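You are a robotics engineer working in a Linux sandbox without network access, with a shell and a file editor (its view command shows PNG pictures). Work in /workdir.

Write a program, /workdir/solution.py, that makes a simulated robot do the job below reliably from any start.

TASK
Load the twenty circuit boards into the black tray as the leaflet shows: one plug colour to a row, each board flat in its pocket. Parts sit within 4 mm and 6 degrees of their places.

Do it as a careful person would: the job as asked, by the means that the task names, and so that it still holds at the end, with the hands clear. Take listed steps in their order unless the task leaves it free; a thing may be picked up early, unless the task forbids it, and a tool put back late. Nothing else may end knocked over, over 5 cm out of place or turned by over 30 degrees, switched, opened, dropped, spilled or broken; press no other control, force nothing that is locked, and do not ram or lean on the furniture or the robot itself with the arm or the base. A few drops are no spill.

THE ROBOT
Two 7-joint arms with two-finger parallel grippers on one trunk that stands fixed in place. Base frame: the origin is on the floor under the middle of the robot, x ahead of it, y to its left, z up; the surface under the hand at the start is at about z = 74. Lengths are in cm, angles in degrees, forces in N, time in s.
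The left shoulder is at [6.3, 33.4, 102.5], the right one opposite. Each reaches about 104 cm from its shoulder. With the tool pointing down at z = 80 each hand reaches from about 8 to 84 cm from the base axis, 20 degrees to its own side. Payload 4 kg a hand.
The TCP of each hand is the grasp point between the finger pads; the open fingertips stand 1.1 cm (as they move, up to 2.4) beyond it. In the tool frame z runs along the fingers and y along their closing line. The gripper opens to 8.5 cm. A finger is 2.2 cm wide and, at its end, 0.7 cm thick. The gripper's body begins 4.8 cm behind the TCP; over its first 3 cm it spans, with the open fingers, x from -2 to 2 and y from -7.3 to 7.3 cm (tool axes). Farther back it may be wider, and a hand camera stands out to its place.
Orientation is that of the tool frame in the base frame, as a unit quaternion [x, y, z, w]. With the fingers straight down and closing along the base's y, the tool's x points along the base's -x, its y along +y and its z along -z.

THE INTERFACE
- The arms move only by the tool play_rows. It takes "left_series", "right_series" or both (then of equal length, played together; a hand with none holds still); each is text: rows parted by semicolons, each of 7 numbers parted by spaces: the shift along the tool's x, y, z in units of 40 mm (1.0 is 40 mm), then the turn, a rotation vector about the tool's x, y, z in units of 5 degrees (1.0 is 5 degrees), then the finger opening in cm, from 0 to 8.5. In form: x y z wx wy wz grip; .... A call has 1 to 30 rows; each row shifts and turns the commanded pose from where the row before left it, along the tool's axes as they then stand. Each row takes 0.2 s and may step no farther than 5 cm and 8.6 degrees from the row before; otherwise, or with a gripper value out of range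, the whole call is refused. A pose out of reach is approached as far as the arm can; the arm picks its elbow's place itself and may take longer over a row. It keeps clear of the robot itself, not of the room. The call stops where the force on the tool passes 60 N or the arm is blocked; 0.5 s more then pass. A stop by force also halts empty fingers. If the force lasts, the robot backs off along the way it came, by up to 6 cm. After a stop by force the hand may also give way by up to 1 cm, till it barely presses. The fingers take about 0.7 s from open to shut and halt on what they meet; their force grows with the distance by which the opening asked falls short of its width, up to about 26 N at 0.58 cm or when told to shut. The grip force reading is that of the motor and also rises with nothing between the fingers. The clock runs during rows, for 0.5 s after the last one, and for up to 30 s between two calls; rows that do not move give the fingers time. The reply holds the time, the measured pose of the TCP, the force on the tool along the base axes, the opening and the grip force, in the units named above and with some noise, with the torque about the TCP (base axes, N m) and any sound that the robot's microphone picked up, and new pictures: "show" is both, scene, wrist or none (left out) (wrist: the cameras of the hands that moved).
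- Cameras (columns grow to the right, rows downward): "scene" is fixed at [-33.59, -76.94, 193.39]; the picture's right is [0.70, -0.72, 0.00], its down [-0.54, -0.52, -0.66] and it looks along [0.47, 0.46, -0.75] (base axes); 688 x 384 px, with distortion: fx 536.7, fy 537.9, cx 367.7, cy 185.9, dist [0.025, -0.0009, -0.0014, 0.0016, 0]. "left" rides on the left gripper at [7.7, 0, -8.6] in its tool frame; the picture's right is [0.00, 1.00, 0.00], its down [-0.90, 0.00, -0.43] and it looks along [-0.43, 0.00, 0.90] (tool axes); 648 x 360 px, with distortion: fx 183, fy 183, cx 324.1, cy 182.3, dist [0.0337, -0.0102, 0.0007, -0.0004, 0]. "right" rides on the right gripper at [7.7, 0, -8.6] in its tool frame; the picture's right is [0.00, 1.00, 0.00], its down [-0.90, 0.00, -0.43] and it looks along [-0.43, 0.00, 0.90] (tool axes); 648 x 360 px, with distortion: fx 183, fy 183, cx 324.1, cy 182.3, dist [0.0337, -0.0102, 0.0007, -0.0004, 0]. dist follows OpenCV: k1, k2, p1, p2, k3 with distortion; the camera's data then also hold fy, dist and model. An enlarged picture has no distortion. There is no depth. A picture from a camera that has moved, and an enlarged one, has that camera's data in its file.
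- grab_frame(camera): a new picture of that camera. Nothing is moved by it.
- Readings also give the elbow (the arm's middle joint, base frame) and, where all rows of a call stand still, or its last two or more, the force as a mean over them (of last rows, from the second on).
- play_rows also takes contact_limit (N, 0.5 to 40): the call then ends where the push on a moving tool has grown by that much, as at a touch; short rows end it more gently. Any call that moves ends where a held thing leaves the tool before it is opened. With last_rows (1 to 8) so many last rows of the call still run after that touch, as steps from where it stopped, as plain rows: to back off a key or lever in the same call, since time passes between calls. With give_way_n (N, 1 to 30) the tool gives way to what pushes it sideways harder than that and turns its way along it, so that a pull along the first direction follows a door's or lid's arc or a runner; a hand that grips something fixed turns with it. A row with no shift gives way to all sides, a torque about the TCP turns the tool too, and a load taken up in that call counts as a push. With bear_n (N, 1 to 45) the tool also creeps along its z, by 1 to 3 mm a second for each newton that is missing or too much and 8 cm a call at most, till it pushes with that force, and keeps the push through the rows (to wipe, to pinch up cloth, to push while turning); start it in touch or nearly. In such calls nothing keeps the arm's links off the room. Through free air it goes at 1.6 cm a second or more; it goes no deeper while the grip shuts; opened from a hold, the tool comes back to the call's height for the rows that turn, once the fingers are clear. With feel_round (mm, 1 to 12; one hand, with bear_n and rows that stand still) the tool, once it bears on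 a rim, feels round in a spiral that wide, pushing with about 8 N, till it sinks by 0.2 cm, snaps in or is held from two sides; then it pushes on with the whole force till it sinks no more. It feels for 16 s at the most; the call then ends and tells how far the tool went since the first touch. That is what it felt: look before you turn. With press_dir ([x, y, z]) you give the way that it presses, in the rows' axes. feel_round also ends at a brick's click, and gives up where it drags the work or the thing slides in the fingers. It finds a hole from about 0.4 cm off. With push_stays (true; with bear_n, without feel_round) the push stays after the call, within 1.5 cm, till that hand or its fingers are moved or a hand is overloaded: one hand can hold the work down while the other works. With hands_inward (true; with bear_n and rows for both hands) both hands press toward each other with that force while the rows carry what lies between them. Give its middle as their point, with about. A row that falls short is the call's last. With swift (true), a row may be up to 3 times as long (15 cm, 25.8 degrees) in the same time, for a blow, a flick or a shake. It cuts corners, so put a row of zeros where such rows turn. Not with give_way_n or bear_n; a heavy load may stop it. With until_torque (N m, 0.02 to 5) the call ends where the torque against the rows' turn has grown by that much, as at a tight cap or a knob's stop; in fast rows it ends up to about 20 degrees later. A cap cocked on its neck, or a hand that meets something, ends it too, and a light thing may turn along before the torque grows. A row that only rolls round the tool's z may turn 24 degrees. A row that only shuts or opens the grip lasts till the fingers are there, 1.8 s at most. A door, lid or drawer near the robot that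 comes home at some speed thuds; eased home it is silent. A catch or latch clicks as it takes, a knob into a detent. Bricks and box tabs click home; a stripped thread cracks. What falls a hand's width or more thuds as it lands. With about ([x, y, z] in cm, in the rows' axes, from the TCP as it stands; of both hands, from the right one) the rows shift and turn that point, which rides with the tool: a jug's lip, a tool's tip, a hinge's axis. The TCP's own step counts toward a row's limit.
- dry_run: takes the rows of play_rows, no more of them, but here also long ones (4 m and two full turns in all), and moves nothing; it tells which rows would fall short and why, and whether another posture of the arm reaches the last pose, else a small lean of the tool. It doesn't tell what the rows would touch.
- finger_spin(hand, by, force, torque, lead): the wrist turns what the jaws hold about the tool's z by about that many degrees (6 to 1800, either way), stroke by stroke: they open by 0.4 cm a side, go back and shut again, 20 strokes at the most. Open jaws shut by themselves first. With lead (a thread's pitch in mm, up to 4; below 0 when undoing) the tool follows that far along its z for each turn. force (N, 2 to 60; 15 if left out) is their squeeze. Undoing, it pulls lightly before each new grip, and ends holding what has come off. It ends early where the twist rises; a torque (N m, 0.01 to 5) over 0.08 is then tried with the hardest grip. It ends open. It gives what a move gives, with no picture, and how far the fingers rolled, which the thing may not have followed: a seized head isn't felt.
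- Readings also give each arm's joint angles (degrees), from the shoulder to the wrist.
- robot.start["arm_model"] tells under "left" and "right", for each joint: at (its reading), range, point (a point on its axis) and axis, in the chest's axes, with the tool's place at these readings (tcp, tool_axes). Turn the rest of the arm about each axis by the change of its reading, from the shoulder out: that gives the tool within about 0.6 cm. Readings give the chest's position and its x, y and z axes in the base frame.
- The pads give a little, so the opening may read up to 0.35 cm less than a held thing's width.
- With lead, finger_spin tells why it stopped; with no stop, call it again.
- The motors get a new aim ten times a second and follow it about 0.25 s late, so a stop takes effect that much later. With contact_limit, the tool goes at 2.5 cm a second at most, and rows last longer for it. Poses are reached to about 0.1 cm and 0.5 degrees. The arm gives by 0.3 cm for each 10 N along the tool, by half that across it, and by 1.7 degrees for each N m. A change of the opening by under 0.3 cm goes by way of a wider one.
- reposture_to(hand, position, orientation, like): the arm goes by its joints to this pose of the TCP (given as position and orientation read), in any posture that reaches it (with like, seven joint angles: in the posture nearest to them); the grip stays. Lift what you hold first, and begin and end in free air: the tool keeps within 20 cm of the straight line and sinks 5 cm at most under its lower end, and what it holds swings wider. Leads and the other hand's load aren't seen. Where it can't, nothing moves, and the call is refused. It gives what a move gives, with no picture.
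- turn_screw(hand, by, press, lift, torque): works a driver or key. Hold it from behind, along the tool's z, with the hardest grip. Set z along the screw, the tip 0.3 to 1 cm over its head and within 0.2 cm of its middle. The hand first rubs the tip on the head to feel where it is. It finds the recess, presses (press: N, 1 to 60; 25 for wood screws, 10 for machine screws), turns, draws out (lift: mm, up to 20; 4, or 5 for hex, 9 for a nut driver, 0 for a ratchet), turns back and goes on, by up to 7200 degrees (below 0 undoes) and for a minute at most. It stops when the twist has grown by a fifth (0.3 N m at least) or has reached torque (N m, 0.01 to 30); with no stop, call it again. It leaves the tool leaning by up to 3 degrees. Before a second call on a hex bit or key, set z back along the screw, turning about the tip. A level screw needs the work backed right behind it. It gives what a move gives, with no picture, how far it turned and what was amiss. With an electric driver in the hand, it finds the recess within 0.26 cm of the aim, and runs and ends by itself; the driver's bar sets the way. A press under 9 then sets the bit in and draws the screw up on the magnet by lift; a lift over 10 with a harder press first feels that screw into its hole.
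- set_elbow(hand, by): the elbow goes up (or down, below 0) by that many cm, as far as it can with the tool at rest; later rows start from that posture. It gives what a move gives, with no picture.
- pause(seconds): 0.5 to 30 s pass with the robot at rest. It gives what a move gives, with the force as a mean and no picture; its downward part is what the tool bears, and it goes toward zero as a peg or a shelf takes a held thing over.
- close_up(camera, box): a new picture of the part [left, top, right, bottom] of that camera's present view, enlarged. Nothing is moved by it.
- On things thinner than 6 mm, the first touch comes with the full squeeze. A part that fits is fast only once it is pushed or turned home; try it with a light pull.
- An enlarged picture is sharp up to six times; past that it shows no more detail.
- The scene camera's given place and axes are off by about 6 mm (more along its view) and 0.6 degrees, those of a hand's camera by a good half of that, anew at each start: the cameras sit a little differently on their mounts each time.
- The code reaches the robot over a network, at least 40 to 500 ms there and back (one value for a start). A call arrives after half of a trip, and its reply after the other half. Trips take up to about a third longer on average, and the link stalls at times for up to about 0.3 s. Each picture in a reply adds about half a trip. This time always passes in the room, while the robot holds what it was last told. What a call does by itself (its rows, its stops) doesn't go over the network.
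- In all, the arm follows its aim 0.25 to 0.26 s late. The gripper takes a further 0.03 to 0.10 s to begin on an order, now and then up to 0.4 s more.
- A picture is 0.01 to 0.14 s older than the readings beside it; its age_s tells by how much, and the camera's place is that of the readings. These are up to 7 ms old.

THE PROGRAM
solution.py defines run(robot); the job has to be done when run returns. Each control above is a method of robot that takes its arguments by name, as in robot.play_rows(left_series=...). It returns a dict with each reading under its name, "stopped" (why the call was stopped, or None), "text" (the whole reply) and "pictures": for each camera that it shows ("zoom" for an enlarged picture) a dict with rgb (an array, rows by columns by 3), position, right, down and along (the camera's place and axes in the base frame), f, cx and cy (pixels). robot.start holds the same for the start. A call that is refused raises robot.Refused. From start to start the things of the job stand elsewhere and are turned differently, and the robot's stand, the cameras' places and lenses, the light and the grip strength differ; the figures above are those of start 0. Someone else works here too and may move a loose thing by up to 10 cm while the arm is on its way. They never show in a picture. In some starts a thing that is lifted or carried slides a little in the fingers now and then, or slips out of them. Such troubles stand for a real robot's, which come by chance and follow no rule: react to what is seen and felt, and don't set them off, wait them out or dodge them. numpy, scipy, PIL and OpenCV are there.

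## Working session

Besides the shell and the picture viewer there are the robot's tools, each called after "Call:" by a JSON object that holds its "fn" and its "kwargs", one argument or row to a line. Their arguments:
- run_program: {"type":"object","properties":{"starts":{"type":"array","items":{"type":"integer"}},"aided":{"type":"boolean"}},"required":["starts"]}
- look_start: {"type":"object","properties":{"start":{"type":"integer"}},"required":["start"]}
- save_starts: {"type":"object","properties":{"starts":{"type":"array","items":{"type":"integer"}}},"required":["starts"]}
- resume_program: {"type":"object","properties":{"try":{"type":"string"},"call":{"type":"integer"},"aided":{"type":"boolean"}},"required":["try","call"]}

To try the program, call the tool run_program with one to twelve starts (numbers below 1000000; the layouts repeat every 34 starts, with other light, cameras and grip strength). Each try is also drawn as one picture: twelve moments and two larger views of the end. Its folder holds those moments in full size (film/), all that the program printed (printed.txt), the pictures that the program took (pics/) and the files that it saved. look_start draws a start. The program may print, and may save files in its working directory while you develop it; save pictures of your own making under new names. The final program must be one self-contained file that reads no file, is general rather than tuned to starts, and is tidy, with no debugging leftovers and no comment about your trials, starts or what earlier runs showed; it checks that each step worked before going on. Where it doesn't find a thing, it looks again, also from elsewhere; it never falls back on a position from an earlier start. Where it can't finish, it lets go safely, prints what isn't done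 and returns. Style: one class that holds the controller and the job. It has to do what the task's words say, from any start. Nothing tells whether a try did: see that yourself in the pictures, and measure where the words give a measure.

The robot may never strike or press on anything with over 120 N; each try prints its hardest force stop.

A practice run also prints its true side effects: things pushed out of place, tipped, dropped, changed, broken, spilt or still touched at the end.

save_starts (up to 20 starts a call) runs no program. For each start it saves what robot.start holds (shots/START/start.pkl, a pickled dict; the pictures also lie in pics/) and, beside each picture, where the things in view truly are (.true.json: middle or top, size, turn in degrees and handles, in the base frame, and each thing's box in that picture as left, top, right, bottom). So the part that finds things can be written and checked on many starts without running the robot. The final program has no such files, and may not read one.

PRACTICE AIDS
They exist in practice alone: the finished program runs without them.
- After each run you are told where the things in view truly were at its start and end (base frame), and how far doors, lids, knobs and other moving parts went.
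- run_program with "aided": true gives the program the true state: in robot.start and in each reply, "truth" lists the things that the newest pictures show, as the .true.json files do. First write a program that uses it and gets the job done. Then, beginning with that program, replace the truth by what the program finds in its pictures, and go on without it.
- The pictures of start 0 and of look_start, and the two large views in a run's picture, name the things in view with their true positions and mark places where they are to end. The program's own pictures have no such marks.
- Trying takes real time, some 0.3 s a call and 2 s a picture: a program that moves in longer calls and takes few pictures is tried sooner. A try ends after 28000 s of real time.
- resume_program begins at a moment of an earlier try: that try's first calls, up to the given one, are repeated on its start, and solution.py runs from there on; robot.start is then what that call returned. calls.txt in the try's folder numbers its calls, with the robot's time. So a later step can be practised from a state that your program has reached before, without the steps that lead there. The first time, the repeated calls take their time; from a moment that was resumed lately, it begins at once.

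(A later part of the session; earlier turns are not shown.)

```bash
cd /workdir && sed -n 420,880p core.py
```

```text
    values = np.zeros(16)
    for reach in (1.2, 0.8, 0.5, 0.3, 0.15, 0.15):
        tray, mounts = unpack(values)
        edges = []
        for view in views:
            view.camera = view.given @ mounts[view.hand]
            edges.append(find_edges(view, view.grey, tray, marks, normals, reach, 20))
        values = least_squares(lambda v: np.concatenate(misses(v) + [v[4:]]), values,
                               loss="cauchy", f_scale=max(0.3, 3 * reach - 0.3), max_nfev=30).x
    confirmed = np.zeros(len(marks), bool)
    for (found, _, _), miss in zip(edges, misses(values)):
        confirmed[found] |= abs(miss) < 0.7
    return (*unpack(values), confirmed.reshape(len(middles), -1).mean(1))


def spot_easel(views, low, high, table):
    """The foot of a bright sheet that stands across an area of the mat: a pose on it, or None."""
    middle, half = (low + high) / 2, (high - low) / 2
    best, foot = 0.3, None
    for yaw in np.arange(-15.0, 15.5):
        frame = shift(*middle, table) @ turn(2, yaw)
        ground = moved(frame, grid(-half, half, 0.4, 0.0))
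        red = np.array([np.log(sample(view, view.rgb[..., 0], ground) + 10.0) for view in views])
        rises = np.median(np.nan_to_num(red[:, 2:] - red[:, :-2]).max(0), axis=1)
        if rises.max() > best:
            first = np.argmax(rises > 0.8 * rises.max())
            best, foot = rises.max(), frame @ shift(0.4 * (first + 1) - half[0], 0.0, 0.0)
    return foot


def spot_boards(view, middle, level, least=0.5):
    """Rough poses of the boards that lie at a level around a place, each with a score (0 to 1)."""
    step, half = 0.2, np.array([4.4, 4.4])
    ground = grid(middle[:2] - 32.0, middle[:2] + 32.0, step, level + BOARD_TOP)
    window = grid(-half, half, step, 0.0)
    body = np.mean(BODY, 0) * [1, 1, 0]
    green, grey = sample(view, greenness(view.rgb), ground), np.log(sample(view, view.grey, ground) + 10.0)
    channels = []
    for image, radius, floor in ((np.nan_to_num(green, nan=0.04), 4.4, 0.02), (np.nan_to_num(grey), 2.8, 0.05)):
        image = blurred(image, 0.8)
        disc = np.linalg.norm(window, axis=-1) <= radius
        weight = (disc / disc.sum()).astype(np.float32)
        variance = cv2.filter2D(image ** 2, -1, weight) - cv2.filter2D(image, -1, weight) ** 2
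        channels.append((image, disc, np.sqrt(np.maximum(variance, 0) + floor ** 2)))
    yaws, scores = np.arange(0.0, 360.0, 6.0), []
    for yaw in yaws:
        local = moved(turn(2, -yaw), window) + body
        dark = inside(local, CHIP) | inside(local, COIL)
        bright = (inside(local, CHIP, 0.2) | inside(local, CERAMICS[0]) | inside(local, CERAMICS[1])) & ~dark
        covered = dark | bright | inside(local, PLUG, 0.3) | np.any([inside(local, c) for c in CAPACITORS], 0)
        drawings = ((inside(local, BODY) | inside(local, TAB)) & ~covered, 0.4 * bright - dark)
        score = 0.0
        for drawing, (image, disc, spread) in zip(drawings, channels):
            drawing = blurred(drawing.astype(np.float32), 1.1)
            kernel = disc * (drawing - drawing[disc].mean()) / drawing[disc].std() / disc.sum()
            score = score + cv2.filter2D(image, -1, kernel.astype(np.float32)) / spread / 2
        scores.append(score)
    best, which = np.max(scores, 0), np.argmax(scores, 0)
    best[cv2.dilate(np.isnan(grey).astype(np.uint8), channels[0][1].astype(np.uint8)) > 0] = 0
    found = []
    while best.max() > least:
        at = np.unravel_index(best.argmax(), best.shape)
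        found.append((best[at], shift(*ground[at][:2], level) @ turn(2, yaws[which[at]]) @ shift(*-body)))
        best[np.linalg.norm(ground - ground[at], axis=-1) < 4.5] = 0
    return found


def plug_shades(view, pose):
    """How much lighter, redder and bluer than its board a plug looks, or None if that is not seen.

    Glare falls on the board and the plug's top alike, so it cancels out."""
    top = grid(np.add(PLUG[0], 0.08)[:2], np.add(PLUG[1], -0.08)[:2], 0.08, PLUG[1][2] - 0.1)
    plug, board = (np.stack([sample(view, view.rgb[..., i], moved(pose, points)).ravel() for i in range(3)], -1)
                   for points in (top, grid((-3.0, -2.5), (1.2, 2.5), 0.15, BOARD_TOP)))
    if np.isnan(plug).any() or np.isnan(board).any() or slant(view, pose) > 60:
        return None
    board = board[greenness(board) >= np.percentile(greenness(board), 70)]
    difference = np.log(plug + 10.0) - np.log(np.median(board, 0) + 10.0)
    redder = difference[:, 0] - difference[:, 2]
    return np.percentile([difference.mean(1), redder, -redder], 85, axis=1)


def plug_colour(shades):
    lighter, redder, bluer = np.mean(shades, 0)
    if redder > 0.2:
        return "orange"
    if bluer > 0.28:
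        return "blue"
    return "white" if lighter > 0.06 else "black"


def fit_outline(view, image, pose, marks, normals, freedoms, least):
    """Fits a board's pose to the edges where an image rises into it. Also gives each mark's miss."""
    def misses(values):
        return ((project(view, moved(pose @ nudge(values @ freedoms), marks[found])) - pixels) * across).sum(1) / scale

    errors = np.full(len(marks), np.inf)
    for reach in (0.7, 0.5, 0.3, 0.15):
        found, pixels, across = find_edges(view, image, pose, marks, -normals, reach, least)
        if found.mean() < 0.6:
            return pose, errors
        scale = view.focal / np.linalg.norm(pose[:3, 3] - view.camera[:3, 3])
        fit = least_squares(misses, np.zeros(len(freedoms)), loss="cauchy", f_scale=reach / 8,
                            x_scale=freedoms @ STEP_SIZES, max_nfev=40)
        pose = pose @ nudge(fit.x @ freedoms)
    errors[found] = abs(fit.fun)
    return pose, errors


def learn_pattern(view, guess):
    """Takes the print of a board that lies flat, squared up by its outline. None if that is not seen."""
    marks, normals = outline(BOARD_HALF, BOARD_NOTCH)
    free = marks[:, 0] < PLUG[0][0] - 0.5
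    pose, errors = fit_outline(view, view.rgb @ np.float32([-0.3, 1.0, -0.7]), guess,
                               marks[free] + [0.0, 0.0, BOARD_TOP], normals[free], np.eye(6)[[0, 1, 5]], 30)
    if np.mean(errors < 0.04) < 0.8:
        return None
    half = np.array(BOARD_HALF)
    points = grid(-half, half, PATTERN_STEP, BOARD_TOP)
    image = sample(view, view.grey, moved(pose, points))
    if np.isnan(image).any():
        return None
    flat = (inside(points, BODY) | inside(points, TAB)) & (points[..., 0] < PLUG[0][0] - 0.4)
    features = find_features(image, points, flat)
    for part in (COIL, *CAPACITORS, *CERAMICS):
        flat &= ~inside(points, part)
    size = 2 * round(PATCH_HALF / PATTERN_STEP) + 1
    usable = cv2.erode((flat & ~inside(points, CHIP)).astype(np.uint8), np.ones((size + 2,) * 2), borderValue=0)
    patches = []
    for row, column in np.argwhere(usable):
        if usable[row, column]:
            cv2.circle(usable, (int(column), int(row)), size // 2, 0, -1)
            patches.append((points[row, column], cv2.getRectSubPix(image, (size, size), (float(column), float(row)))))
    return SimpleNamespace(patches=patches, features=features)


def find_features(image, points, mask):
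    """Distinct spots of a squared-up image: their points and their descriptors."""
    image = np.nan_to_num(image)
    image = np.clip(128 + 2 * (image - blurred(image, 12)), 0, 255).astype(np.uint8)
    spots, descriptors = cv2.SIFT_create(contrastThreshold=0.02).detectAndCompute(image, mask.astype(np.uint8))
    return np.array([points[round(spot.pt[1]), round(spot.pt[0])] for spot in spots]), descriptors


def match_patches(view, pattern, guess, slack=4 * STEP_SIZES):
    """Refines a board's pose by small patches of its print. Gives how many agree, and the pose."""
    def misses(change):
        seen = project(view, moved(guess @ nudge(step + change), points))
        return np.r_[(seen - pixels).ravel() / (tolerance * scale), (step + change) / slack]

    step, scale = np.zeros(6), view.focal / np.linalg.norm(guess[:3, 3] - view.camera[:3, 3])
    for reach, tolerance in ((0.48, 0.2), (0.28, 0.08), (0.2, 0.04)):
        pose, half = guess @ nudge(step), np.full(2, PATCH_HALF + reach)
        window = grid(-half, half, PATTERN_STEP, 0.0)
        points, places = [], []
        for point, patch in pattern.patches:
            image = np.nan_to_num(sample(view, view.grey, moved(pose, point + window)))
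            scores = cv2.matchTemplate(blurred(image, 0.7), blurred(patch, 0.8), cv2.TM_CCOEFF_NORMED)
            _, best, _, (column, row) = cv2.minMaxLoc(scores)
            if best > 0.6 and 0 < min(row, column) and max(row, column) < len(scores) - 1:
                sides = np.array([scores[[row - 1, row + 1], column], scores[row, [column - 1, column + 1]]])
                peak = [row, column] + (sides[:, 1] - sides[:, 0]) / (4 * best - 2 * sides.sum(1) + 1e-6)
                points.append(point)
                places.append(point + np.r_[peak * PATTERN_STEP - reach, 0.0])
        if len(points) < 5:
            return 0, guess
        pixels = project(view, moved(pose, places))
        fit = least_squares(misses, np.zeros(6), loss="cauchy", f_scale=0.4, x_scale=STEP_SIZES, max_nfev=40)
        step = step + fit.x
    return np.sum(np.linalg.norm(fit.fun[:-6].reshape(-1, 2), axis=1) < 1), guess @ nudge(step)


def plane_poses(view, points, pixels):
    """The two poses of a board that put points of one of its faces at their pixels."""
    _, turns, shifts, _ = cv2.solvePnPGeneric(points * [1.0, 1.0, 0.0], (pixels - view.centre) / view.focal,
                                              np.eye(3), None, flags=cv2.SOLVEPNP_IPPE)
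    steps = [np.r_[offset.ravel(), np.degrees(angles.ravel())] for angles, offset in zip(turns, shifts)]
    return [view.camera @ nudge(step) @ shift(0.0, 0.0, -points[0, 2]) for step in steps if np.isfinite(step).all()]


def find_faces(view, pattern, plane, reach):
    """Fits, as match_patches gives them, of the boards whose print shows on or about a plane."""
    points = grid((-reach, -reach), (reach, reach), PATTERN_STEP, BOARD_TOP)
    image = sample(view, view.grey, moved(plane, points))
    places, descriptors = find_features(image, points, np.isfinite(image))
    if len(places) < 6:
        return []
    known, known_descriptors = pattern.features
    pairs = [best for best, second in cv2.BFMatcher().knnMatch(descriptors, known_descriptors, k=2)
             if best.distance < 0.82 * second.distance]
    known, places = known[[pair.trainIdx for pair in pairs]], places[[pair.queryIdx for pair in pairs]]
    fits = []
    while len(known) >= 6 and len(fits) < 8:
        affine, agree = cv2.estimateAffine2D(np.float32(known[:, :2]), np.float32(places[:, :2]),
                                             ransacReprojThreshold=0.2)
        if affine is None or agree.sum() < 6:
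            break
        agree = agree.ravel() > 0
        if 0.15 < np.linalg.det(affine[:, :2]) < 5.0:
            pixels = project(view, moved(plane, places[agree]))
            fits += [match_patches(view, pattern, pose) for pose in plane_poses(view, known[agree], pixels)]
        known, places = known[~agree], places[~agree]
    return fits


def find_backs(view):
    """Fits of the boards that show their plain back: how many marks of the outline agree, and the pose."""
    def spread(polygon):
        m = cv2.moments(np.float32(polygon))
        return (np.array([m["m10"], m["m01"]]) / m["m00"],
                np.linalg.cholesky(np.array([[m["mu20"], m["mu11"]], [m["mu11"], m["mu02"]]]) / m["m00"]))

    smooth, size = blurred(view.rgb, 1.3), int(view.focal / 50) | 1
    rough = cv2.morphologyEx(smooth, cv2.MORPH_GRADIENT, np.ones((3, 3))).max(2)
    plain = (greenness(smooth) > 0.06) & (rough < 1.5 + 2.2 * np.percentile(rough, 30))
    plain = cv2.morphologyEx(np.uint8(plain), cv2.MORPH_OPEN, np.ones((size, size)))
    marks, normals = outline(BOARD_HALF, BOARD_NOTCH)
    middle, shape = spread(BOARD_CORNERS[:, :2])
    turned = (marks[:, :2] - middle) @ np.linalg.inv(shape).T @ turn(2, np.arange(0.0, 360.0, 4.0))[:, :2, :2]
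    fits = []
    for contour in cv2.findContours(plain, cv2.RETR_EXTERNAL, cv2.CHAIN_APPROX_NONE)[0]:
        if cv2.contourArea(contour) > (view.focal / 9) ** 2:
            centre, stretch = spread(contour)
            guesses = turned @ stretch.T + centre
            gaps = KDTree(contour[:, 0]).query(guesses)[0].mean(1)
            colour = np.median(smooth[cv2.fillPoly(np.zeros_like(plain), [contour], 1) > 0], 0)
            likeness = -np.sqrt(np.linalg.norm(view.rgb - colour, axis=2) + 8.0)
            for guess in plane_poses(view, marks, guesses[gaps.argmin()]):
                pose, errors = fit_outline(view, likeness, guess, marks, normals, np.eye(6), 3)
                if np.mean(errors < 0.07) > 0.75:
                    fits.append((np.exp(-errors / 0.1).sum(), pose))
    return fits


def same_board(one, other):
    return near(one, other, 2.0, 20.0) and abs(one[2, 3] - other[2, 3]) < 0.8


def distinct(view, fits):
    """The best pose for each board among the fits that have enough support."""
    poses, shapes = [], []
    for support, pose in sorted(fits, key=lambda fit: -fit[0]):
        shape = project(view, moved(pose, BOARD_CORNERS))
        if support >= 8 and all(abs(shape - other).mean() > 0.15 * np.ptp(other, axis=0).max() for other in shapes):
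            poses.append(pose)
            shapes.append(shape)
    return poses


def fit_board(view, pattern, guess):
    """The pose of the board that a close view shows nearest to the guess, or None."""
    if slant(view, guess) > 90:
        fits = find_backs(view)
    else:
        fits = [match_patches(view, pattern, guess)]
        if fits[0][0] < 0.6 * len(pattern.patches):
            fits += find_faces(view, pattern, guess @ shift(-1.2, 0.0, 0.0), 6.6)
    return min(distinct(view, fits), key=lambda pose: np.linalg.norm(between(guess, pose) / STEP_SIZES), default=None)


def find_boards(view, pattern, point):
    """The poses of all boards that a close view shows around a point, however they lie."""
    square = shift(*point)
    square[:3, :3] = (view.camera @ DOWN)[:3, :3]
    planes = [square] + [square @ turn(2, side) @ turn(1, 52.0) for side in range(0, 360, 72)]
    faces = [fit for plane in planes for fit in find_faces(view, pattern, plane, 9.0)]
    return distinct(view, faces + find_backs(view))


# ---------------------------------------------------------------- the controller and the job

class TrayLoader:
    def __init__(self, robot):
        self.robot = robot
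        self.readings = dict(robot.start)
        self.arms = {hand: arm_geometry(robot.start["arm_model"][hand], robot.start["chest position"])
                     for hand in HANDS}
        self.opening = dict.fromkeys(HANDS, FULL_OPENING)
        self.mounts = dict.fromkeys(HANDS, np.eye(4))
        self.parked = set()
        self.grips = grip_table()
        self.table = TABLE_GUESS
        self.tray = None
        self.seats = None      # the pose of a board in each pocket
        self.easels = []
        self.pattern = None
        self.boards = []       # those that lie somewhere: pose, score, shades, colour, pocket
        self.held = None       # the one in a hand: board, hand, width, grip (the tool in the board frame)
        self.failures = []     # poses of the tool at which picking or placing has failed

    # -------- moving

    def tool(self, hand):
        pose = shift(*self.readings[hand + "_position"])
        pose[:3, :3] = Rotation.from_quat(self.readings[hand + "_orientation"]).as_matrix()
        return pose

    def rows(self, hand, poses):
        steps = [between(a, b) for a, b in zip([self.tool(hand), *poses], poses)]
        return [" ".join(f"{value:.5f}" for value in (*step[:3] / 4, *step[3:] / 5, self.opening[hand]))
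                for step in steps]

    def follow(self, hand, poses, **options):
        """Plays one row to each pose. False if the move was stopped."""
        rows = self.rows(hand, poses)
        for part in np.array_split(rows, -(-len(rows) // 30)):
            reply = self.robot.play_rows(**{hand + "_series": ";".join(part)}, **options)
            self.readings.update(reply)
            if reply["stopped"]:
                return False
        return True

    def straight(self, hand, goal, stride=3.0, **options):
        return self.follow(hand, paced([self.tool(hand), goal], stride), **options)

    def feel_to(self, hand, goal):
        """Goes slowly to the goal and stops at a touch."""
        return self.straight(hand, goal, 0.5, contact_limit=6)

    def settle(self, hand, goal, points, tolerance):
        """Corrects the tool until points that ride with it stand over their places."""
        for _ in range(4):
            error = moved(self.tool(hand), points) - moved(goal, points)
            if abs(error[:, :2]).max() < tolerance and abs(error[:, 2]).max() < 0.2:
                break
            if not self.straight(hand, goal):
                return False
        return True

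    def set_fingers(self, hand, opening):
        self.opening[hand] = opening
        self.follow(hand, [self.tool(hand)] * 2)

    def height_map(self, without=None):
        """The height of whatever stands on each spot of the table."""
        ground = grid(MAP_LOW, MAP_HIGH, MAP_STEP, self.table)
        heights = ground[..., 2].astype(np.float32)
        for foot in self.easels:
            local = moved(np.linalg.inv(foot), ground)
            heights += np.clip((local[..., 0] + 0.6) * EASEL_SLOPE, 0, EASEL_HEIGHT) * (abs(local[..., 1]) < 23)
        blocks = [(shift(*arm.shoulder), ((-5.0, -5.0, 0.0), (5.0, 5.0, 0.0)), 1.0) for arm in self.arms.values()]
        if self.tray is not None:
            (x_in, y_in), (x_out, y_out) = RIM_INNER, RIM_OUTER
            blocks.append((self.tray, ((-x_out, -y_out, 0.0), (x_out, y_out, 0.0)), 0.0))
            for frame in (self.tray, self.tray @ turn(2, 180.0)):
                blocks.append((frame, ((x_in, -y_out, 0.0), (x_out, y_out, RIM_HEIGHT)), 0.1))
                blocks.append((frame, ((-x_out, y_in, 0.0), (x_out, y_out, RIM_HEIGHT)), 0.1))
        for board in self.boards:
            if board is not without:
                blocks += [(board.pose, box, 0.2) for box in (BODY, TAB, PLUG, *CAPACITORS)]
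        for frame, box, margin in blocks:
            points = moved(frame, corners(box, margin))
            cells = np.int32(np.round((points[:, :2] - MAP_LOW) / MAP_STEP)).clip(0, np.array(heights.shape) - 1)
            (top, left), (bottom, right) = cells.min(0), cells.max(0) + 1
            area = heights[top:bottom, left:right]
            shape = cv2.convexHull(np.int32(cells - [top, left])[:, ::-1].copy())
            np.maximum(area, cv2.fillConvexPoly(np.zeros_like(area), shape, points[:, 2].max()), out=area)
        return heights

    @staticmethod
    def clearance(heights, poses, points):
        """For each pose, how far points that ride with it stay above the height map."""
        flat, gaps = np.float32(poses.reshape(-1, 4, 4)), []
        for part in np.array_split(flat, len(flat) // 500 + 1):
            x, y, z = np.swapaxes(part[:, :3, :3] @ np.float32(points.T) + part[:, :3, 3:], 0, 1)
            rows = np.int32((x - MAP_LOW[0]) / MAP_STEP + 0.5).clip(0, heights.shape[0] - 1)
            columns = np.int32((y - MAP_LOW[1]) / MAP_STEP + 0.5).clip(0, heights.shape[1] - 1)
            gaps.append((z - heights[rows, columns]).min(1))
        return np.concatenate(gaps).reshape(poses.shape[:-2])

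    def ways(self, hand, goal):
        """Ways from above the tool to above the goal that clear everything, the best first."""
        arm, start = self.arms[hand], self.tool(hand)
        joints = self.readings[hand + "_joint angles"] * arm.senses
        twists = []
        for pose, angles in ((start, joints), (goal, posture(arm, goal).joints * arm.senses)):
            wound = -angles[6] - angles[4] * max(np.cos(np.radians(angles[5])), 0.0)
            twists.append(wound + wrap(twist_of(arm, pose) - wound) + bearing(wrist_of(arm, pose)))
        yaw = twists[1] - twists[0]
        ways = [sweep(arm, start, goal, yaw, 49)]
        for upright in (False, True):
            first, last = drawn_in(arm, start, upright), drawn_in(arm, goal, upright)
            ways.append(np.concatenate([sweep(arm, start, first, 0.0, 9)[:-1], sweep(arm, first, last, yaw, 33),
                                        sweep(arm, last, goal, 0.0, 9)[1:]]))
        points = hand_points(0.0, FULL_OPENING)
        if self.held and self.held.hand == hand:
            # A board goes in a straight line if it can, which keeps it over the table.
            ways.insert(0, ways[0].copy())
            ways[0][:, :3, 3] = np.linspace(start[:3, 3], goal[:3, 3], len(ways[0]))
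            points = np.vstack([points, moved(np.linalg.inv(self.held.grip), board_points())])
        heights = cv2.dilate(self.height_map(), np.ones((15, 15), np.uint8))
        for way in ways:
            lowest = (way[:, 2, :3] @ points.T).min(1) + way[:, 2, 3]
            level = (lowest + 1.3 - self.clearance(heights, way, points)).max()
            way[:, 2, 3] += np.maximum(level - lowest, 0.0)
        return sorted(ways, key=lambda way: np.isinf(posture(arm, way[4:-4]).cost).any())

    def travel(self, hand, goal, may_reposture=True):
        """Up, across and down to the goal, with the other hand out of the way. True if it got there."""
        self.parked.discard(hand)
        for way in self.ways(hand, goal):
            check = self.robot.dry_run(**{hand + "_series": ";".join(self.rows(hand, [*way[::2], goal]))})
            if "fall short" not in check["text"]:
                poses = paced([self.tool(hand), way[0]], 3.0) + paced(way) + paced([way[-1], goal], 3.0)
                if not self.follow(hand, poses):
                    return False
                self.raise_elbow(hand)
                if near(self.tool(hand), goal, 1.0, 3.0):
                    return True
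                break
        return may_reposture and self.reposture(hand, goal) and self.travel(hand, goal, False)

    def raise_elbow(self, hand):
        wanted = posture(self.arms[hand], self.tool(hand))
        sag = float(wanted.elbow_height) - self.readings[hand + "_elbow"][2]
        if sag > 8.0 and np.isfinite(wanted.cost):
            try:
                self.readings.update(self.robot.set_elbow(hand=hand, by=round(min(sag, 20.0), 1)))
            except self.robot.Refused:
                pass

    def reposture(self, hand, goal):
        """Unwinds the arm, high above the table, into the posture that suits the goal."""
        arm, start = self.arms[hand], self.tool(hand)
        first, last = (raised(drawn_in(arm, pose, True), self.table + 26.0 - pose[2, 3]) for pose in (start, goal))
        clear = raised(start, max(self.table + 14.0 - start[2, 3], 0.0))
        if not self.follow(hand, paced([start, clear], 3.0) + paced(sweep(arm, clear, first, 0.0, 9))):
            return False
        try:
            reply = self.robot.reposture_to(hand=hand, position=last[:3, 3].tolist(),
                                            orientation=Rotation.from_matrix(last[:3, :3]).as_quat().tolist(),
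                                            like=posture(arm, last).joints.tolist())
        except self.robot.Refused:
            return False
        self.readings.update(reply)
        return not reply["stopped"]

    def park(self, hand):
        if hand not in self.parked:
            x, y, _ = self.arms[hand].shoulder
            rest = shift(x, y, self.table + 26.0) @ turn(2, SIDE[hand] * 40.0) @ shift(42.0, 0.0, 0.0)
            if self.travel(hand, rest @ turn(2, 180.0) @ DOWN):
                self.parked.add(hand)

    def go(self, hand, goal):
        self.park(HANDS[1 - HANDS.index(hand)])
        return self.travel(hand, goal)

    # -------- looking

    def picture(self, hand, box=CLEAR_VIEW):
        shot = self.robot.close_up(camera=hand, box=list(box))["pictures"]["zoom"]
        given = shift(*shot["position"])
        given[:3, :3] = Rotation.from_matrix(np.c_[shot["right"], shot["down"], shot["along"]]).as_matrix()
        rgb = np.asarray(shot["rgb"], np.float32)
        return SimpleNamespace(hand=hand, rgb=rgb, grey=rgb.mean(2), given=given, camera=given @ self.mounts[hand],
                               focal=shot["f"], centre=np.array([shot["cx"], shot["cy"]]))

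    def picture_of(self, hand, points):
        """An enlarged picture that takes in the points."""
        first = self.robot.start["pictures"][hand]
```

```bash
cd /workdir && sed -n 880,1395p core.py
```

```text
        first = self.robot.start["pictures"][hand]
        axes = Rotation.from_quat(self.robot.start[hand + "_orientation"]).as_matrix()
        mount = shift(*CAMERA_MOUNT)
        mount[:3, :3] = axes.T @ np.c_[first["right"], first["down"], first["along"]]
        lens = SimpleNamespace(camera=self.tool(hand) @ mount @ self.mounts[hand], focal=first["f"],
                               centre=np.array([first["cx"], first["cy"]]))
        pixels = project(lens, points)
        size = np.array(first["rgb"].shape[1::-1])
        low = np.clip(pixels.min(0), 0, size - 40)
        return self.picture(hand, [int(value) for value in (*low, *np.clip(pixels.max(0), low + 40, size))])

    def picture_of_board(self, hand, pose, margin=1.5):
        return self.picture_of(hand, moved(pose, np.vstack([corners(BODY, margin), corners(PLUG, margin / 2)])))

    def face(self, hand, point, distance, twist=None, lean=0.0, roll=0.0):
        """Brings a camera to look down on a point, as nearly as it can with the given twist, lean
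        (toward the shoulder) and roll (to the side)."""
        arm = self.arms[hand]
        leans, twists = np.meshgrid(np.arange(-20.0, 56.0, 5.0), np.arange(-150.0, 151.0, 15.0))
        poses = (shift(*point) @ turn(2, bearing(point - arm.shoulder)) @ turn(0, roll) @ turn(1, -leans)
                 @ shift(0.0, 0.0, distance) @ turn(2, 180.0 + twists) @ turn(1, CLEAR_VIEW_LEAN)
                 @ DOWN @ shift(*-np.array(CAMERA_MOUNT)))
        cost = posture(arm, poses).cost + abs(leans - lean) / 10
        cost += abs(twists - twist_of(arm, self.tool(hand))) / 200 if twist is None else abs(twists - twist) / 30
        cost[self.clearance(self.height_map(), poses, hand_points(0.0, FULL_OPENING)) < 5.0] = np.inf
        self.opening[hand] = FULL_OPENING
        return np.isfinite(cost.min()) and self.go(hand, poses[np.unravel_index(cost.argmin(), cost.shape)])

    def nearest_hand(self, point):
        return min(HANDS, key=lambda hand: np.linalg.norm(point - self.arms[hand].shoulder))

    def find_tray(self):
        """Finds the tray, then views it from several sides to calibrate both cameras on it."""
        deck, overviews = self.table + DECK_HEIGHT, []
        for x, y in ((58.0, 10.0), (50.0, 28.0), (70.0, 18.0)):
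            for hand in HANDS:
                if self.face(hand, np.array([x, SIDE[hand] * y, deck]), 40.0, twist=SIDE[hand] * 105):
                    overviews.append(self.picture(hand))
            score, guess = spot_tray(overviews, deck) if overviews else (0.0, None)
            if score < 0.2:
                continue
            self.tray, views = guess, []
            for hand in reversed(HANDS):
                side = SIDE[hand]
                for along, across, twist, lean in ((-12, 10, 90, -15), (-10, -6, 0, 0), (14, 8, 0, 30),
                                                   (6, -4, -75, 10), (0, 6, -150, 25), (-12, 2, -150, 0)):
                    if self.face(hand, moved(guess, (along, side * across, 0.0)), 23.0, side * twist, lean):
                        views.append(self.picture(hand))
            if all(sum(view.hand == hand for view in views) >= 4 for hand in HANDS):
                tray, mounts, confirmed = fit_tray(views, guess)
                if confirmed.min() > 0.4:
                    self.tray, self.mounts, self.table = tray, mounts, tray[2, 3] - DECK_HEIGHT
                    self.seats = raised(tray @ shift(*pocket_middles().T), -POCKET_DEPTH)
                    return True
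        return False

    def over_tray(self, points, margin=0.0):
        return (abs(moved(np.linalg.inv(self.tray), points)[..., :2]) < np.add(RIM_OUTER, margin)).all(-1)

    def table_spots(self, hand):
        """Points that cover the table on one side of the tray."""
        return [np.r_[self.tray[:2, 3] + [x, SIDE[hand] * y], self.table]
                for x, y in ((-20, 33), (3, 33), (26, 33), (24, 55), (2, 57), (-20, 57))]

    def add_board(self, pose, colour):
        self.boards.append(SimpleNamespace(pose=pose, score=0.0, shades=[], colour=colour, pocket=None))
        return self.boards[-1]

    def forget(self, board):
        self.boards = [other for other in self.boards if other is not board]

    def note_boards(self, view, point):
        """Notes the boards that a view from afar shows on the table."""
        for score, pose in spot_boards(view, point, self.table):
            shades = plug_shades(view, pose)
            if shades is not None and not self.over_tray(pose[:3, 3], 1.0):
                known = [board for board in self.boards
                         if np.linalg.norm((moved(board.pose, BODY) - moved(pose, BODY)).mean(0)) < 3.0]
                board = known[0] if known else self.add_board(pose, None)
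                if score > board.score:
                    board.shades = board.shades if same_board(board.pose, pose) else []
                    board.pose, board.score = pose, score
                if same_board(board.pose, pose):
                    board.shades.append(shades)
                    board.colour = plug_colour(board.shades)

    def survey(self):
        """Looks over the table on both sides of the tray for boards, and for the leaflet's easel."""
        middle, easels = self.tray[:2, 3], []
        self.easels = [shift(*(middle + [22.0, side * 44.0]), self.table) for side in SIDE.values()]
        for hand, side in SIDE.items():
            views = []
            for point in self.table_spots(hand):
                if self.face(hand, point, 35.0, side * 90.0):
                    views.append(self.picture(hand))
                    self.note_boards(views[-1], point)
            area = np.sort([middle + [10.0, side * 27.0], middle + [40.0, side * 61.0]], axis=0)
            easels.append(spot_easel(views, *area, self.table) if views else None)
        self.easels = [foot for foot in easels if foot is not None]

    def learn_boards(self):
        """Photographs the print of one board; all close measurements match against it."""
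        def awkwardness(board):
            place = board.pose[:3, 3]
            reach = np.linalg.norm((place - self.arms[self.nearest_hand(place)].shoulder)[:2])
            return abs(reach - 48) / 100 - board.score

        for board in sorted(self.boards, key=awkwardness):
            place = moved(board.pose, (1.0, 0.0, 0.0))
            hand = self.nearest_hand(place)
            if self.face(hand, place, 19.0):
                self.pattern = learn_pattern(self.picture_of_board(hand, board.pose, 1.0), board.pose)
                if self.pattern:
                    return True
        return False

    def record(self, board, view, pose):
        """Takes a close measurement into what is known of a board."""
        for level in self.table + np.array([0.0, DECK_HEIGHT - POCKET_DEPTH, DECK_HEIGHT]):
            if abs(pose[2, 3] - level) < 0.35 and arccos(pose[2, 2]) < 3.5:
                flat = shift(*pose[:2, 3], level) @ turn(2, yaw_of(pose))
                _, pose = match_patches(view, self.pattern, flat, (4.0, 4.0, 0.02, 0.2, 0.2, 60.0))
        if not same_board(board.pose, pose):
            board.shades = []
        shades = plug_shades(view, pose)
        if shades is not None:
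            board.shades.append(shades)
            board.colour = plug_colour(board.shades)
        board.pose = pose
        board.pocket = next((pocket for pocket in self.row_of(board.colour)
                             if near(self.seats[pocket], pose, 0.4, 4.0)), None)

    def measure(self, hand, board):
        """Measures a resting board from where the hand stands. False if it is not seen there."""
        view = self.picture_of_board(hand, board.pose)
        pose = fit_board(view, self.pattern, board.pose)
        if pose is None or any(same_board(other.pose, pose) for other in self.boards if other is not board):
            return False
        self.record(board, view, pose)
        return True

    def strays(self, view, middle, radius):
        """Places around the middle where a view shows green that no known board accounts for."""
        green = np.uint8(greenness(blurred(view.rgb, 1.5)) > 0.08)
        for board, box in itertools.product(self.boards, (BODY, TAB, PLUG)):
            cv2.fillConvexPoly(green, cv2.convexHull(np.int32(project(view, moved(board.pose, corners(box, 0.7))))), 0)
        _, _, boxes, centres = cv2.connectedComponentsWithStats(cv2.morphologyEx(green, cv2.MORPH_CLOSE, np.ones((7, 7))))
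        heights, depths, places = self.height_map(), np.arange(5.0, 80.0, 0.5), []
        for area, centre in sorted(zip(boxes[1:, cv2.CC_STAT_AREA], centres[1:]), key=lambda blob: -blob[0]):
            ray = moved(view.camera, depths[:, None] * np.r_[(centre - view.centre) / view.focal, 1.0])
            hit = np.argmax(self.clearance(heights, shift(*ray.T), np.zeros((1, 3))) < 1.5)
            on_easel = any(inside(moved(np.linalg.inv(foot), ray[hit]), ((-1, -23), (40, 23))) for foot in self.easels)
            if (area * (depths[hit] / view.focal) ** 2 > 2.5 and not on_easel
                    and np.linalg.norm((ray[hit] - middle)[:2]) < radius):
                places.append(ray[hit])
        return places

    def inspect(self, point, colour):
        """Looks closely at a place, from side after side, until it shows a board that was not known.

        That board is taken to have the given colour as long as its plug has not been seen."""
        hand, before = self.nearest_hand(point), len(self.boards)
        for lean, roll in ((0, 0), (45, 0), (10, 45), (10, -45), (35, 35), (35, -35)):
            if self.face(hand, point, 21.0, lean=lean, roll=roll):
                for place in self.strays(self.picture(hand), point, 8.0)[:1]:
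                    view = self.picture_of(hand, place + 6.5 * np.vstack([self.tool(hand)[:3, :2].T * sign for sign in (-1, 1)]))
                    for pose in find_boards(view, self.pattern, place):
                        if not any(same_board(board.pose, pose) for board in self.boards):
                            self.record(self.add_board(pose, colour), view, pose)
            if len(self.boards) > before:
                return True
        return False

    def search(self, places, colour):
        """Looks for a board that lies near one of the places and is not known. True once there is one."""
        tried = []
        for offset, place in itertools.product(((0.0, 0.0), (-8.0, 8.0), (5.0, -9.0)), places):
            point = np.r_[place[:2] + offset, self.table + 2.0]
            hand = self.nearest_hand(point)
            if self.face(hand, point, 30.0):
                for stray in self.strays(self.picture(hand), place, 18.0):
                    if all(np.linalg.norm(stray - other) > 4.0 for other in tried):
                        if self.inspect(stray, colour):
                            return True
                        tried.append(stray)
        return False

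    def find_again(self, hand, board):
        """Measures a board where it should be. If it is not seen there, searches for it and gives False."""
        if self.measure(hand, board):
            return True
        self.forget(board)
        self.search([board.pose[:3, 3]], board.colour)
        return False

    def visit(self, board):
        hand = self.nearest_hand(board.pose[:3, 3])
        if self.face(hand, board.pose[:3, 3], 21.0):
            self.find_again(hand, board)

    def recount(self, colour):
        """Looks everywhere for one more board of a colour, then anew at the plugs of the loose ones."""
        def count(wanted):
            return sum(board.colour == wanted for board in self.boards)

        places = [*self.table_spots("left"), *self.seats[[1, 3, 8, 13, 18, 16, 11], :3, 3], *self.table_spots("right")]
        before = count(colour)
        for board in [board for board in self.boards if board.pocket is None and count(board.colour) > COLUMNS]:
            self.visit(board)
            if count(colour) > before:
                return True
        return before < COLUMNS and self.search(places, colour)

    # -------- planning

    @staticmethod
    def row_of(colour):
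        return [pocket for pocket in range(len(COLOURS) * COLUMNS) if COLOURS[pocket // COLUMNS] == colour]

    def free_pockets(self, colour):
        return [pocket for pocket in self.row_of(colour) if all(board.pocket != pocket for board in self.boards)]

    def grip_costs(self, hand, heights, poses, grips, gap=APPROACH_GAP):
        """For boards at the poses, the cost of each of the grips; infinite where it does not work."""
        arm, widths = self.arms[hand], self.grips.width[grips]
        tools = poses[..., None, :, :] @ self.grips.pose[grips]
        lift = np.maximum(self.tray[2, 3] + RIM_HEIGHT + 1.3 - poses[..., None, 2, 3], 4.0)
        cost = np.maximum(posture(arm, tools).cost, posture(arm, raised(tools, lift)).cost)
        for width in np.unique(widths):
            chosen = np.isfinite(cost) & (widths == width)
            if chosen.any():
                gaps = self.clearance(heights, tools[chosen], hand_points(width, width + gap))
                cost[chosen] += np.where(gaps < 0.08, np.inf, 0.0)
        for failure in self.failures:
            difference = abs(tools - failure)
            cost += 3.0 * ((difference[..., :3].max((-1, -2)) < 0.22) & (difference[..., 3].max(-1) < 1.5))
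        return cost + self.grips.cost[grips] / 2

    def free_at(self, heights, poses, margin):
        """For each pose of a flat board, whether nothing stands up within a margin round it."""
        half = np.add(BOARD_HALF, margin)
        return self.clearance(heights, poses, grid(-half, half, 0.4, 0.0).reshape(-1, 3)) > -0.05

    def resting_places(self, heights, on_deck):
        """Free poses in which a board can be laid down: on the table, or also across the deck's ribs."""
        spots = [(x, side * y, -DECK_HEIGHT) for x in range(-18, 12, 7) for y in (31, 39, 47) for side in SIDE.values()]
        if on_deck:
            spots += [(row * ROW_PITCH, (column + 0.5) * COLUMN_PITCH + 0.3, 0.0)
                      for row in (-1.88, -1.05) for column in (-2, -1, 0, 1)]
        poses = (self.tray @ shift(*np.array(spots).T)[:, None] @ turn(2, np.arange(0.0, 360.0, 30.0))
                 @ shift(-0.7, 0.0, 0.0)).reshape(-1, 4, 4)
        return poses[self.free_at(heights, poses, 0.6)]

    def best_leg(self, board, heights, picks, targets, extra, gap=APPROACH_GAP):
        """The cheapest of the picks and targets, where each target has an extra cost for each hand."""
        legs = [SimpleNamespace(cost=np.inf)]
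        for hand, added in zip(HANDS, np.broadcast_to(extra, (len(HANDS), len(targets)))):
            costs, gaps = picks[hand]
            grips = np.flatnonzero(np.isfinite(costs))
            if len(grips) and len(targets):
                kinds, kind_of = np.unique(self.grips.kind[grips], return_inverse=True)
                total = self.grip_costs(hand, heights, targets, kinds, gap)[:, kind_of] + costs[grips] + added[:, None]
                index, choice = np.unravel_index(total.argmin(), total.shape)
                legs.append(SimpleNamespace(cost=total.min(), board=board, hand=hand, grip=grips[choice],
                                            gap=gaps[grips[choice]], target=targets[index], to_pocket=False))
        return cheapest(legs)

    def plan(self, board):
        """The next leg for a board: a hand, a grip, and a pocket or else a place to lay it down."""
        heights, plain, picks = self.height_map(without=board), self.grips.plain, {}
        for hand in HANDS:
            roomy, tight = (self.grip_costs(hand, heights, board.pose, slice(None), gap) for gap in (APPROACH_GAP, TIGHT_GAP))
            picks[hand] = np.minimum(roomy, tight + 4.0), np.where(np.isfinite(roomy), APPROACH_GAP, TIGHT_GAP)
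        seats = self.seats[self.free_pockets(board.colour)]
        entries = raised(seats[self.free_at(heights, raised(seats, POCKET_DEPTH), 0.0)], ENTRY_HEIGHT)
        if not len(entries):
            return SimpleNamespace(cost=np.inf)
        order = 0.7 * np.arange(len(entries))
        leg = self.best_leg(board, heights, picks, entries, [order, order[::-1]], TIGHT_GAP)
        leg.to_pocket = True
        if leg.cost > 4.5:
            places = self.resting_places(heights, on_deck=True)
            onward = np.min([self.grip_costs(hand, heights, places, plain)
                             + self.grip_costs(hand, heights, entries, plain, TIGHT_GAP).min(0) for hand in HANDS], (0, 2))
            leg = cheapest([leg, self.best_leg(board, heights, picks, places, onward + 3.0)])
        return leg if np.isfinite(leg.cost) or board.pose[2, 2] > 0.95 else self.plan_turn(board, heights, picks)

    def plan_turn(self, board, heights, picks):
        """A leg that sets a board on an edge from which it tips face up, or else takes it, lying as
        it does, to where there is room for that."""
        places = self.resting_places(heights, on_deck=False)
        distances = np.linalg.norm(places[:, :3, 3] - board.pose[:3, 3], axis=1) / 20
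        for angle in (25.0, 42.0, 58.0):
            targets = (places[:, None] @ tipped_poses(angle)).reshape(-1, 4, 4)
            leg = self.best_leg(board, heights, picks, targets, np.repeat(distances, 4))
            if np.isfinite(leg.cost):
                return leg
        lying = turn(2, -bearing(board.pose[:3, 0])) @ shift(*-board.pose[:3, 3]) @ board.pose
        targets = places @ raised(lying, -moved(lying, board_points())[:, 2].min())
        turning = np.flatnonzero((self.grips.pose[:, 2, 2] < 0.6) & ((lying @ self.grips.pose)[:, 2, 2] < -0.3))
        onward = np.min([self.grip_costs(hand, heights, targets, turning) + 8 * self.grips.pose[turning, 2, 2]
                         for hand in HANDS], (0, 2))
        return self.best_leg(board, heights, picks, targets, onward + distances)

    # -------- handling

    def holding(self):
        held = self.held
        return -0.6 < self.readings[held.hand + "_opening"] - held.width < 0.7

    def held_pose(self):
        return self.tool(self.held.hand) @ np.linalg.inv(self.held.grip)

    def measure_held(self):
        """Finds how the board sits in the fingers, if the grip shows it to the camera. False if it is not there."""
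        held = self.held
        if not (self.holding() and held.in_view):
            return self.holding()
        tool, view = self.tool(held.hand), self.picture_of_board(held.hand, self.held_pose())
        pivot = shift(0.0, 0.0, fingertip(held.width) - 0.5)
        for swing in (0.0, 25.0, -25.0, 50.0, -50.0):
            guess = tool @ pivot @ turn(1, swing) @ np.linalg.inv(held.grip @ pivot)
            pose = fit_board(view, self.pattern, guess)
            if pose is not None and np.linalg.norm(moved(pose, PLUG).mean(0) - (tool @ pivot)[:3, 3]) < 2.2:
                held.grip = np.linalg.inv(pose) @ tool
                return True
        return False

    def standoff(self, pose, direction):
        """How far the tool has to back off from a pose along a direction before it can open wide."""
        distances = np.arange(4.0, 14.0, 0.5)
        poses = shift(*np.outer(direction, distances)) @ pose
        clear = self.clearance(self.height_map(), poses, hand_points(0.0, FULL_OPENING)) > 0.7
        return distances[np.argmax(clear) if clear.any() else -1]

    def reach_for(self, leg):
        """Brings the open fingers round the board. False if the leg has to be planned anew."""
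        hand, board, grip = leg.hand, leg.board, self.grips.pose[leg.grip]
        expected, colour, goal = board.pose, board.colour, board.pose @ grip
        back = board.pose[:3, 2] if board.pose[2, 2] > 0.95 else -goal[:3, 2]
        distance = self.standoff(goal, back)
        if not self.go(hand, shift(*distance * back) @ goal):
            self.failures.append(goal)
            return False
        if self.grips.kind[leg.grip] in self.grips.plain and not self.find_again(hand, board):
            self.failures.append(goal)
            return False
        if board.colour != colour or board.pocket is not None or not near(expected, board.pose, 0.8, 8.0):
            return False
        goal = board.pose @ grip
        self.set_fingers(hand, self.grips.width[leg.grip] + leg.gap)
        if (self.settle(hand, shift(*(distance - 2.2) * back) @ goal, [(0.0, 0.0, 2.0)], 0.15)
                and (self.feel_to(hand, goal) or near(self.tool(hand), goal, 0.3, 2.0))):
            return True
        self.failures.append(goal)
        self.back_off(hand, back)
        self.visit(board)
        self.search([goal[:3, 3]], colour)
        return False

    def pick(self, leg):
        """Grips a board and lifts it. False if the leg has to be planned anew."""
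        hand, board, width = leg.hand, leg.board, self.grips.width[leg.grip]
        if not self.reach_for(leg):
            return False
        self.set_fingers(hand, width - SQUEEZE)
        self.forget(board)
        start = self.tool(hand)
        self.held = SimpleNamespace(board=board, hand=hand, width=width, grip=np.linalg.inv(board.pose) @ start,
                                    in_view=self.grips.kind[leg.grip] in self.grips.plain)
        place = between(self.tray, board.pose)[:2]
        outward = np.sign(place) * (abs(place) > RIM_INNER)
        if self.holding() and outward.any() and self.over_tray(moved(board.pose, board_points()), 0.5).any():
            # The rim overhangs the tray's wall: come out from under it first.
            self.straight(hand, shift(*self.tray[:3, :3] @ np.r_[1.8 * outward, 0.5]) @ start, 1.0)
        if self.holding() and self.straight(hand, raised(self.tool(hand), 3.0), 1.5) and self.measure_held():
            return True
        self.failures.append(start)
        if self.holding():
            self.feel_to(hand, raised(self.tool(hand), start[2, 3] - self.tool(hand)[2, 3]))
        self.release(leg.gap)
        return False

    def insert(self, entry):
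        """Lines the held board up over a pocket and lowers it. False if it did not go in."""
        held, hand, deck = self.held, self.held.hand, self.tray[2, 3]
        goal = entry @ held.grip
        level = raised(goal, deck - entry[2, 3])
        if not (self.straight(hand, raised(level, 1.3))
                and self.settle(hand, raised(level, 0.4), moved(np.linalg.inv(held.grip), BOARD_CORNERS), 0.09)):
            return False
        gap = self.clearance(self.height_map(), goal, hand_points(held.width, held.width + TIGHT_GAP))
        self.feel_to(hand, raised(goal, max(0.15 - gap, 0.05 - ENTRY_HEIGHT)))
        return self.measure_held() and moved(self.held_pose(), BOARD_CORNERS)[:, 2].max() < deck - 0.2

    def lay_down(self, pose):
        """Sets the held board down gently at a pose. False if it did not get there."""
        hand = self.held.hand
        if not self.go(hand, raised(pose, 3.0) @ self.held.grip):
            return False
        self.measure_held()
        goal = pose @ self.held.grip
        if self.holding() and self.straight(hand, raised(goal, 1.5)):
            self.feel_to(hand, goal)
        return self.holding()

    def deliver(self, leg):
        """Carries the held board to the leg's target and lets go of it there, or else takes it back."""
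        hand, held, origin = leg.hand, self.held, leg.board.pose
        for _ in range(3):
            if leg.to_pocket:
                done = self.go(hand, raised(leg.target, 4.0) @ held.grip) and self.measure_held() and self.insert(leg.target)
            else:
                done = self.lay_down(leg.target)
            if done or not self.holding():
                break
        else:
            self.failures.append(leg.target @ self.grips.pose[self.grips.kind[leg.grip]])
            self.lay_down(origin)
        if self.holding():
            self.release(TIGHT_GAP if leg.to_pocket else APPROACH_GAP)
            return
        last = self.held_pose()[:3, 3]
        self.held = None
        self.back_off(hand, UP)
        self.search(np.linspace(last, origin[:3, 3], int(np.linalg.norm(last - origin[:3, 3]) / 16) + 2), leg.board.colour)

    def back_off(self, hand, direction):
        self.straight(hand, shift(*self.standoff(self.tool(hand), direction) * direction) @ self.tool(hand))
        self.set_fingers(hand, FULL_OPENING)

    def release(self, gap):
        """Lets go, backs off and looks where the board has come to rest."""
        hand, board = self.held.hand, self.held.board
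        if self.holding():
            board.pose = self.held_pose()
        self.set_fingers(hand, min(max(self.held.width, self.readings[hand + "_opening"]) + gap, FULL_OPENING))
        self.held = None
        self.boards.append(board)
        self.back_off(hand, UP)
        self.find_again(hand, board)

    # -------- the job

    def next_leg(self, colour):
        """A leg for a loose board of a colour, or None. Boards that lie on something go first."""
        def rank(board):
            place = board.pose[:3, 3]
            failures = sum(np.linalg.norm(failure[:3, 3] - place) < 7.0 for failure in self.failures)
            return failures // 3, place[2] < self.table + 0.4, self.nearest_hand(place) in self.parked, place[0]

        loose = [board for board in self.boards if board.colour == colour and board.pocket is None]
        return next((leg for leg in map(self.plan, sorted(loose, key=rank)) if np.isfinite(leg.cost)), None)

    def load_row(self, colour):
        for _ in range(8 * COLUMNS):
            if not self.free_pockets(colour):
                return
            leg = self.next_leg(colour)
            if leg is None and not self.recount(colour):
                return
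            if leg is not None and self.pick(leg):
                self.deliver(leg)

    def check_tray(self):
        """Looks at every loaded board once more."""
        for colour in COLOURS:
            middle = self.seats[self.row_of(colour), :3, 3].mean(0)
            hand = self.nearest_hand(middle)
            row = [board for board in self.boards if board.pocket in self.row_of(colour)]
            if row and self.face(hand, middle, 24.0, -bearing(middle - self.arms[hand].shoulder)):
                row = [board for board in row if not (self.measure(hand, board) and board.pocket is not None)]
            for board in row:
                self.visit(board)

    def missing(self):
        return ", ".join(f"{len(self.free_pockets(colour))} {colour}" for colour in COLOURS if self.free_pockets(colour))

    def work(self):
        if not self.find_tray():
            print("The tray was not found.")
            return
        self.survey()
        if not self.learn_boards():
            print("No board was recognised.")
            return
        for _ in range(3):
            for colour in COLOURS:
                self.load_row(colour)
            self.check_tray()
            if not self.missing():
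                return

    def finish(self):
        """Sets down whatever is still held, right where it is, and takes both hands clear."""
        if self.held:
            hand = self.held.hand
            self.feel_to(hand, raised(self.tool(hand), self.table - self.held_pose()[2, 3]))
            self.set_fingers(hand, self.held.width + TIGHT_GAP)
            self.held = None
            self.back_off(hand, UP)
        for hand in HANDS:
            self.park(hand)

    def run(self):
        for stage in (self.work, self.finish):
            try:
                stage()
            except self.robot.Refused as refusal:
                print(f"The robot refused a call: {refusal}")
        missing = self.missing()
        print(f"Not done. Boards missing from their rows: {missing}." if missing else "All twenty boards sit in their pockets.")


def run(robot):
    TrayLoader(robot).run()
```

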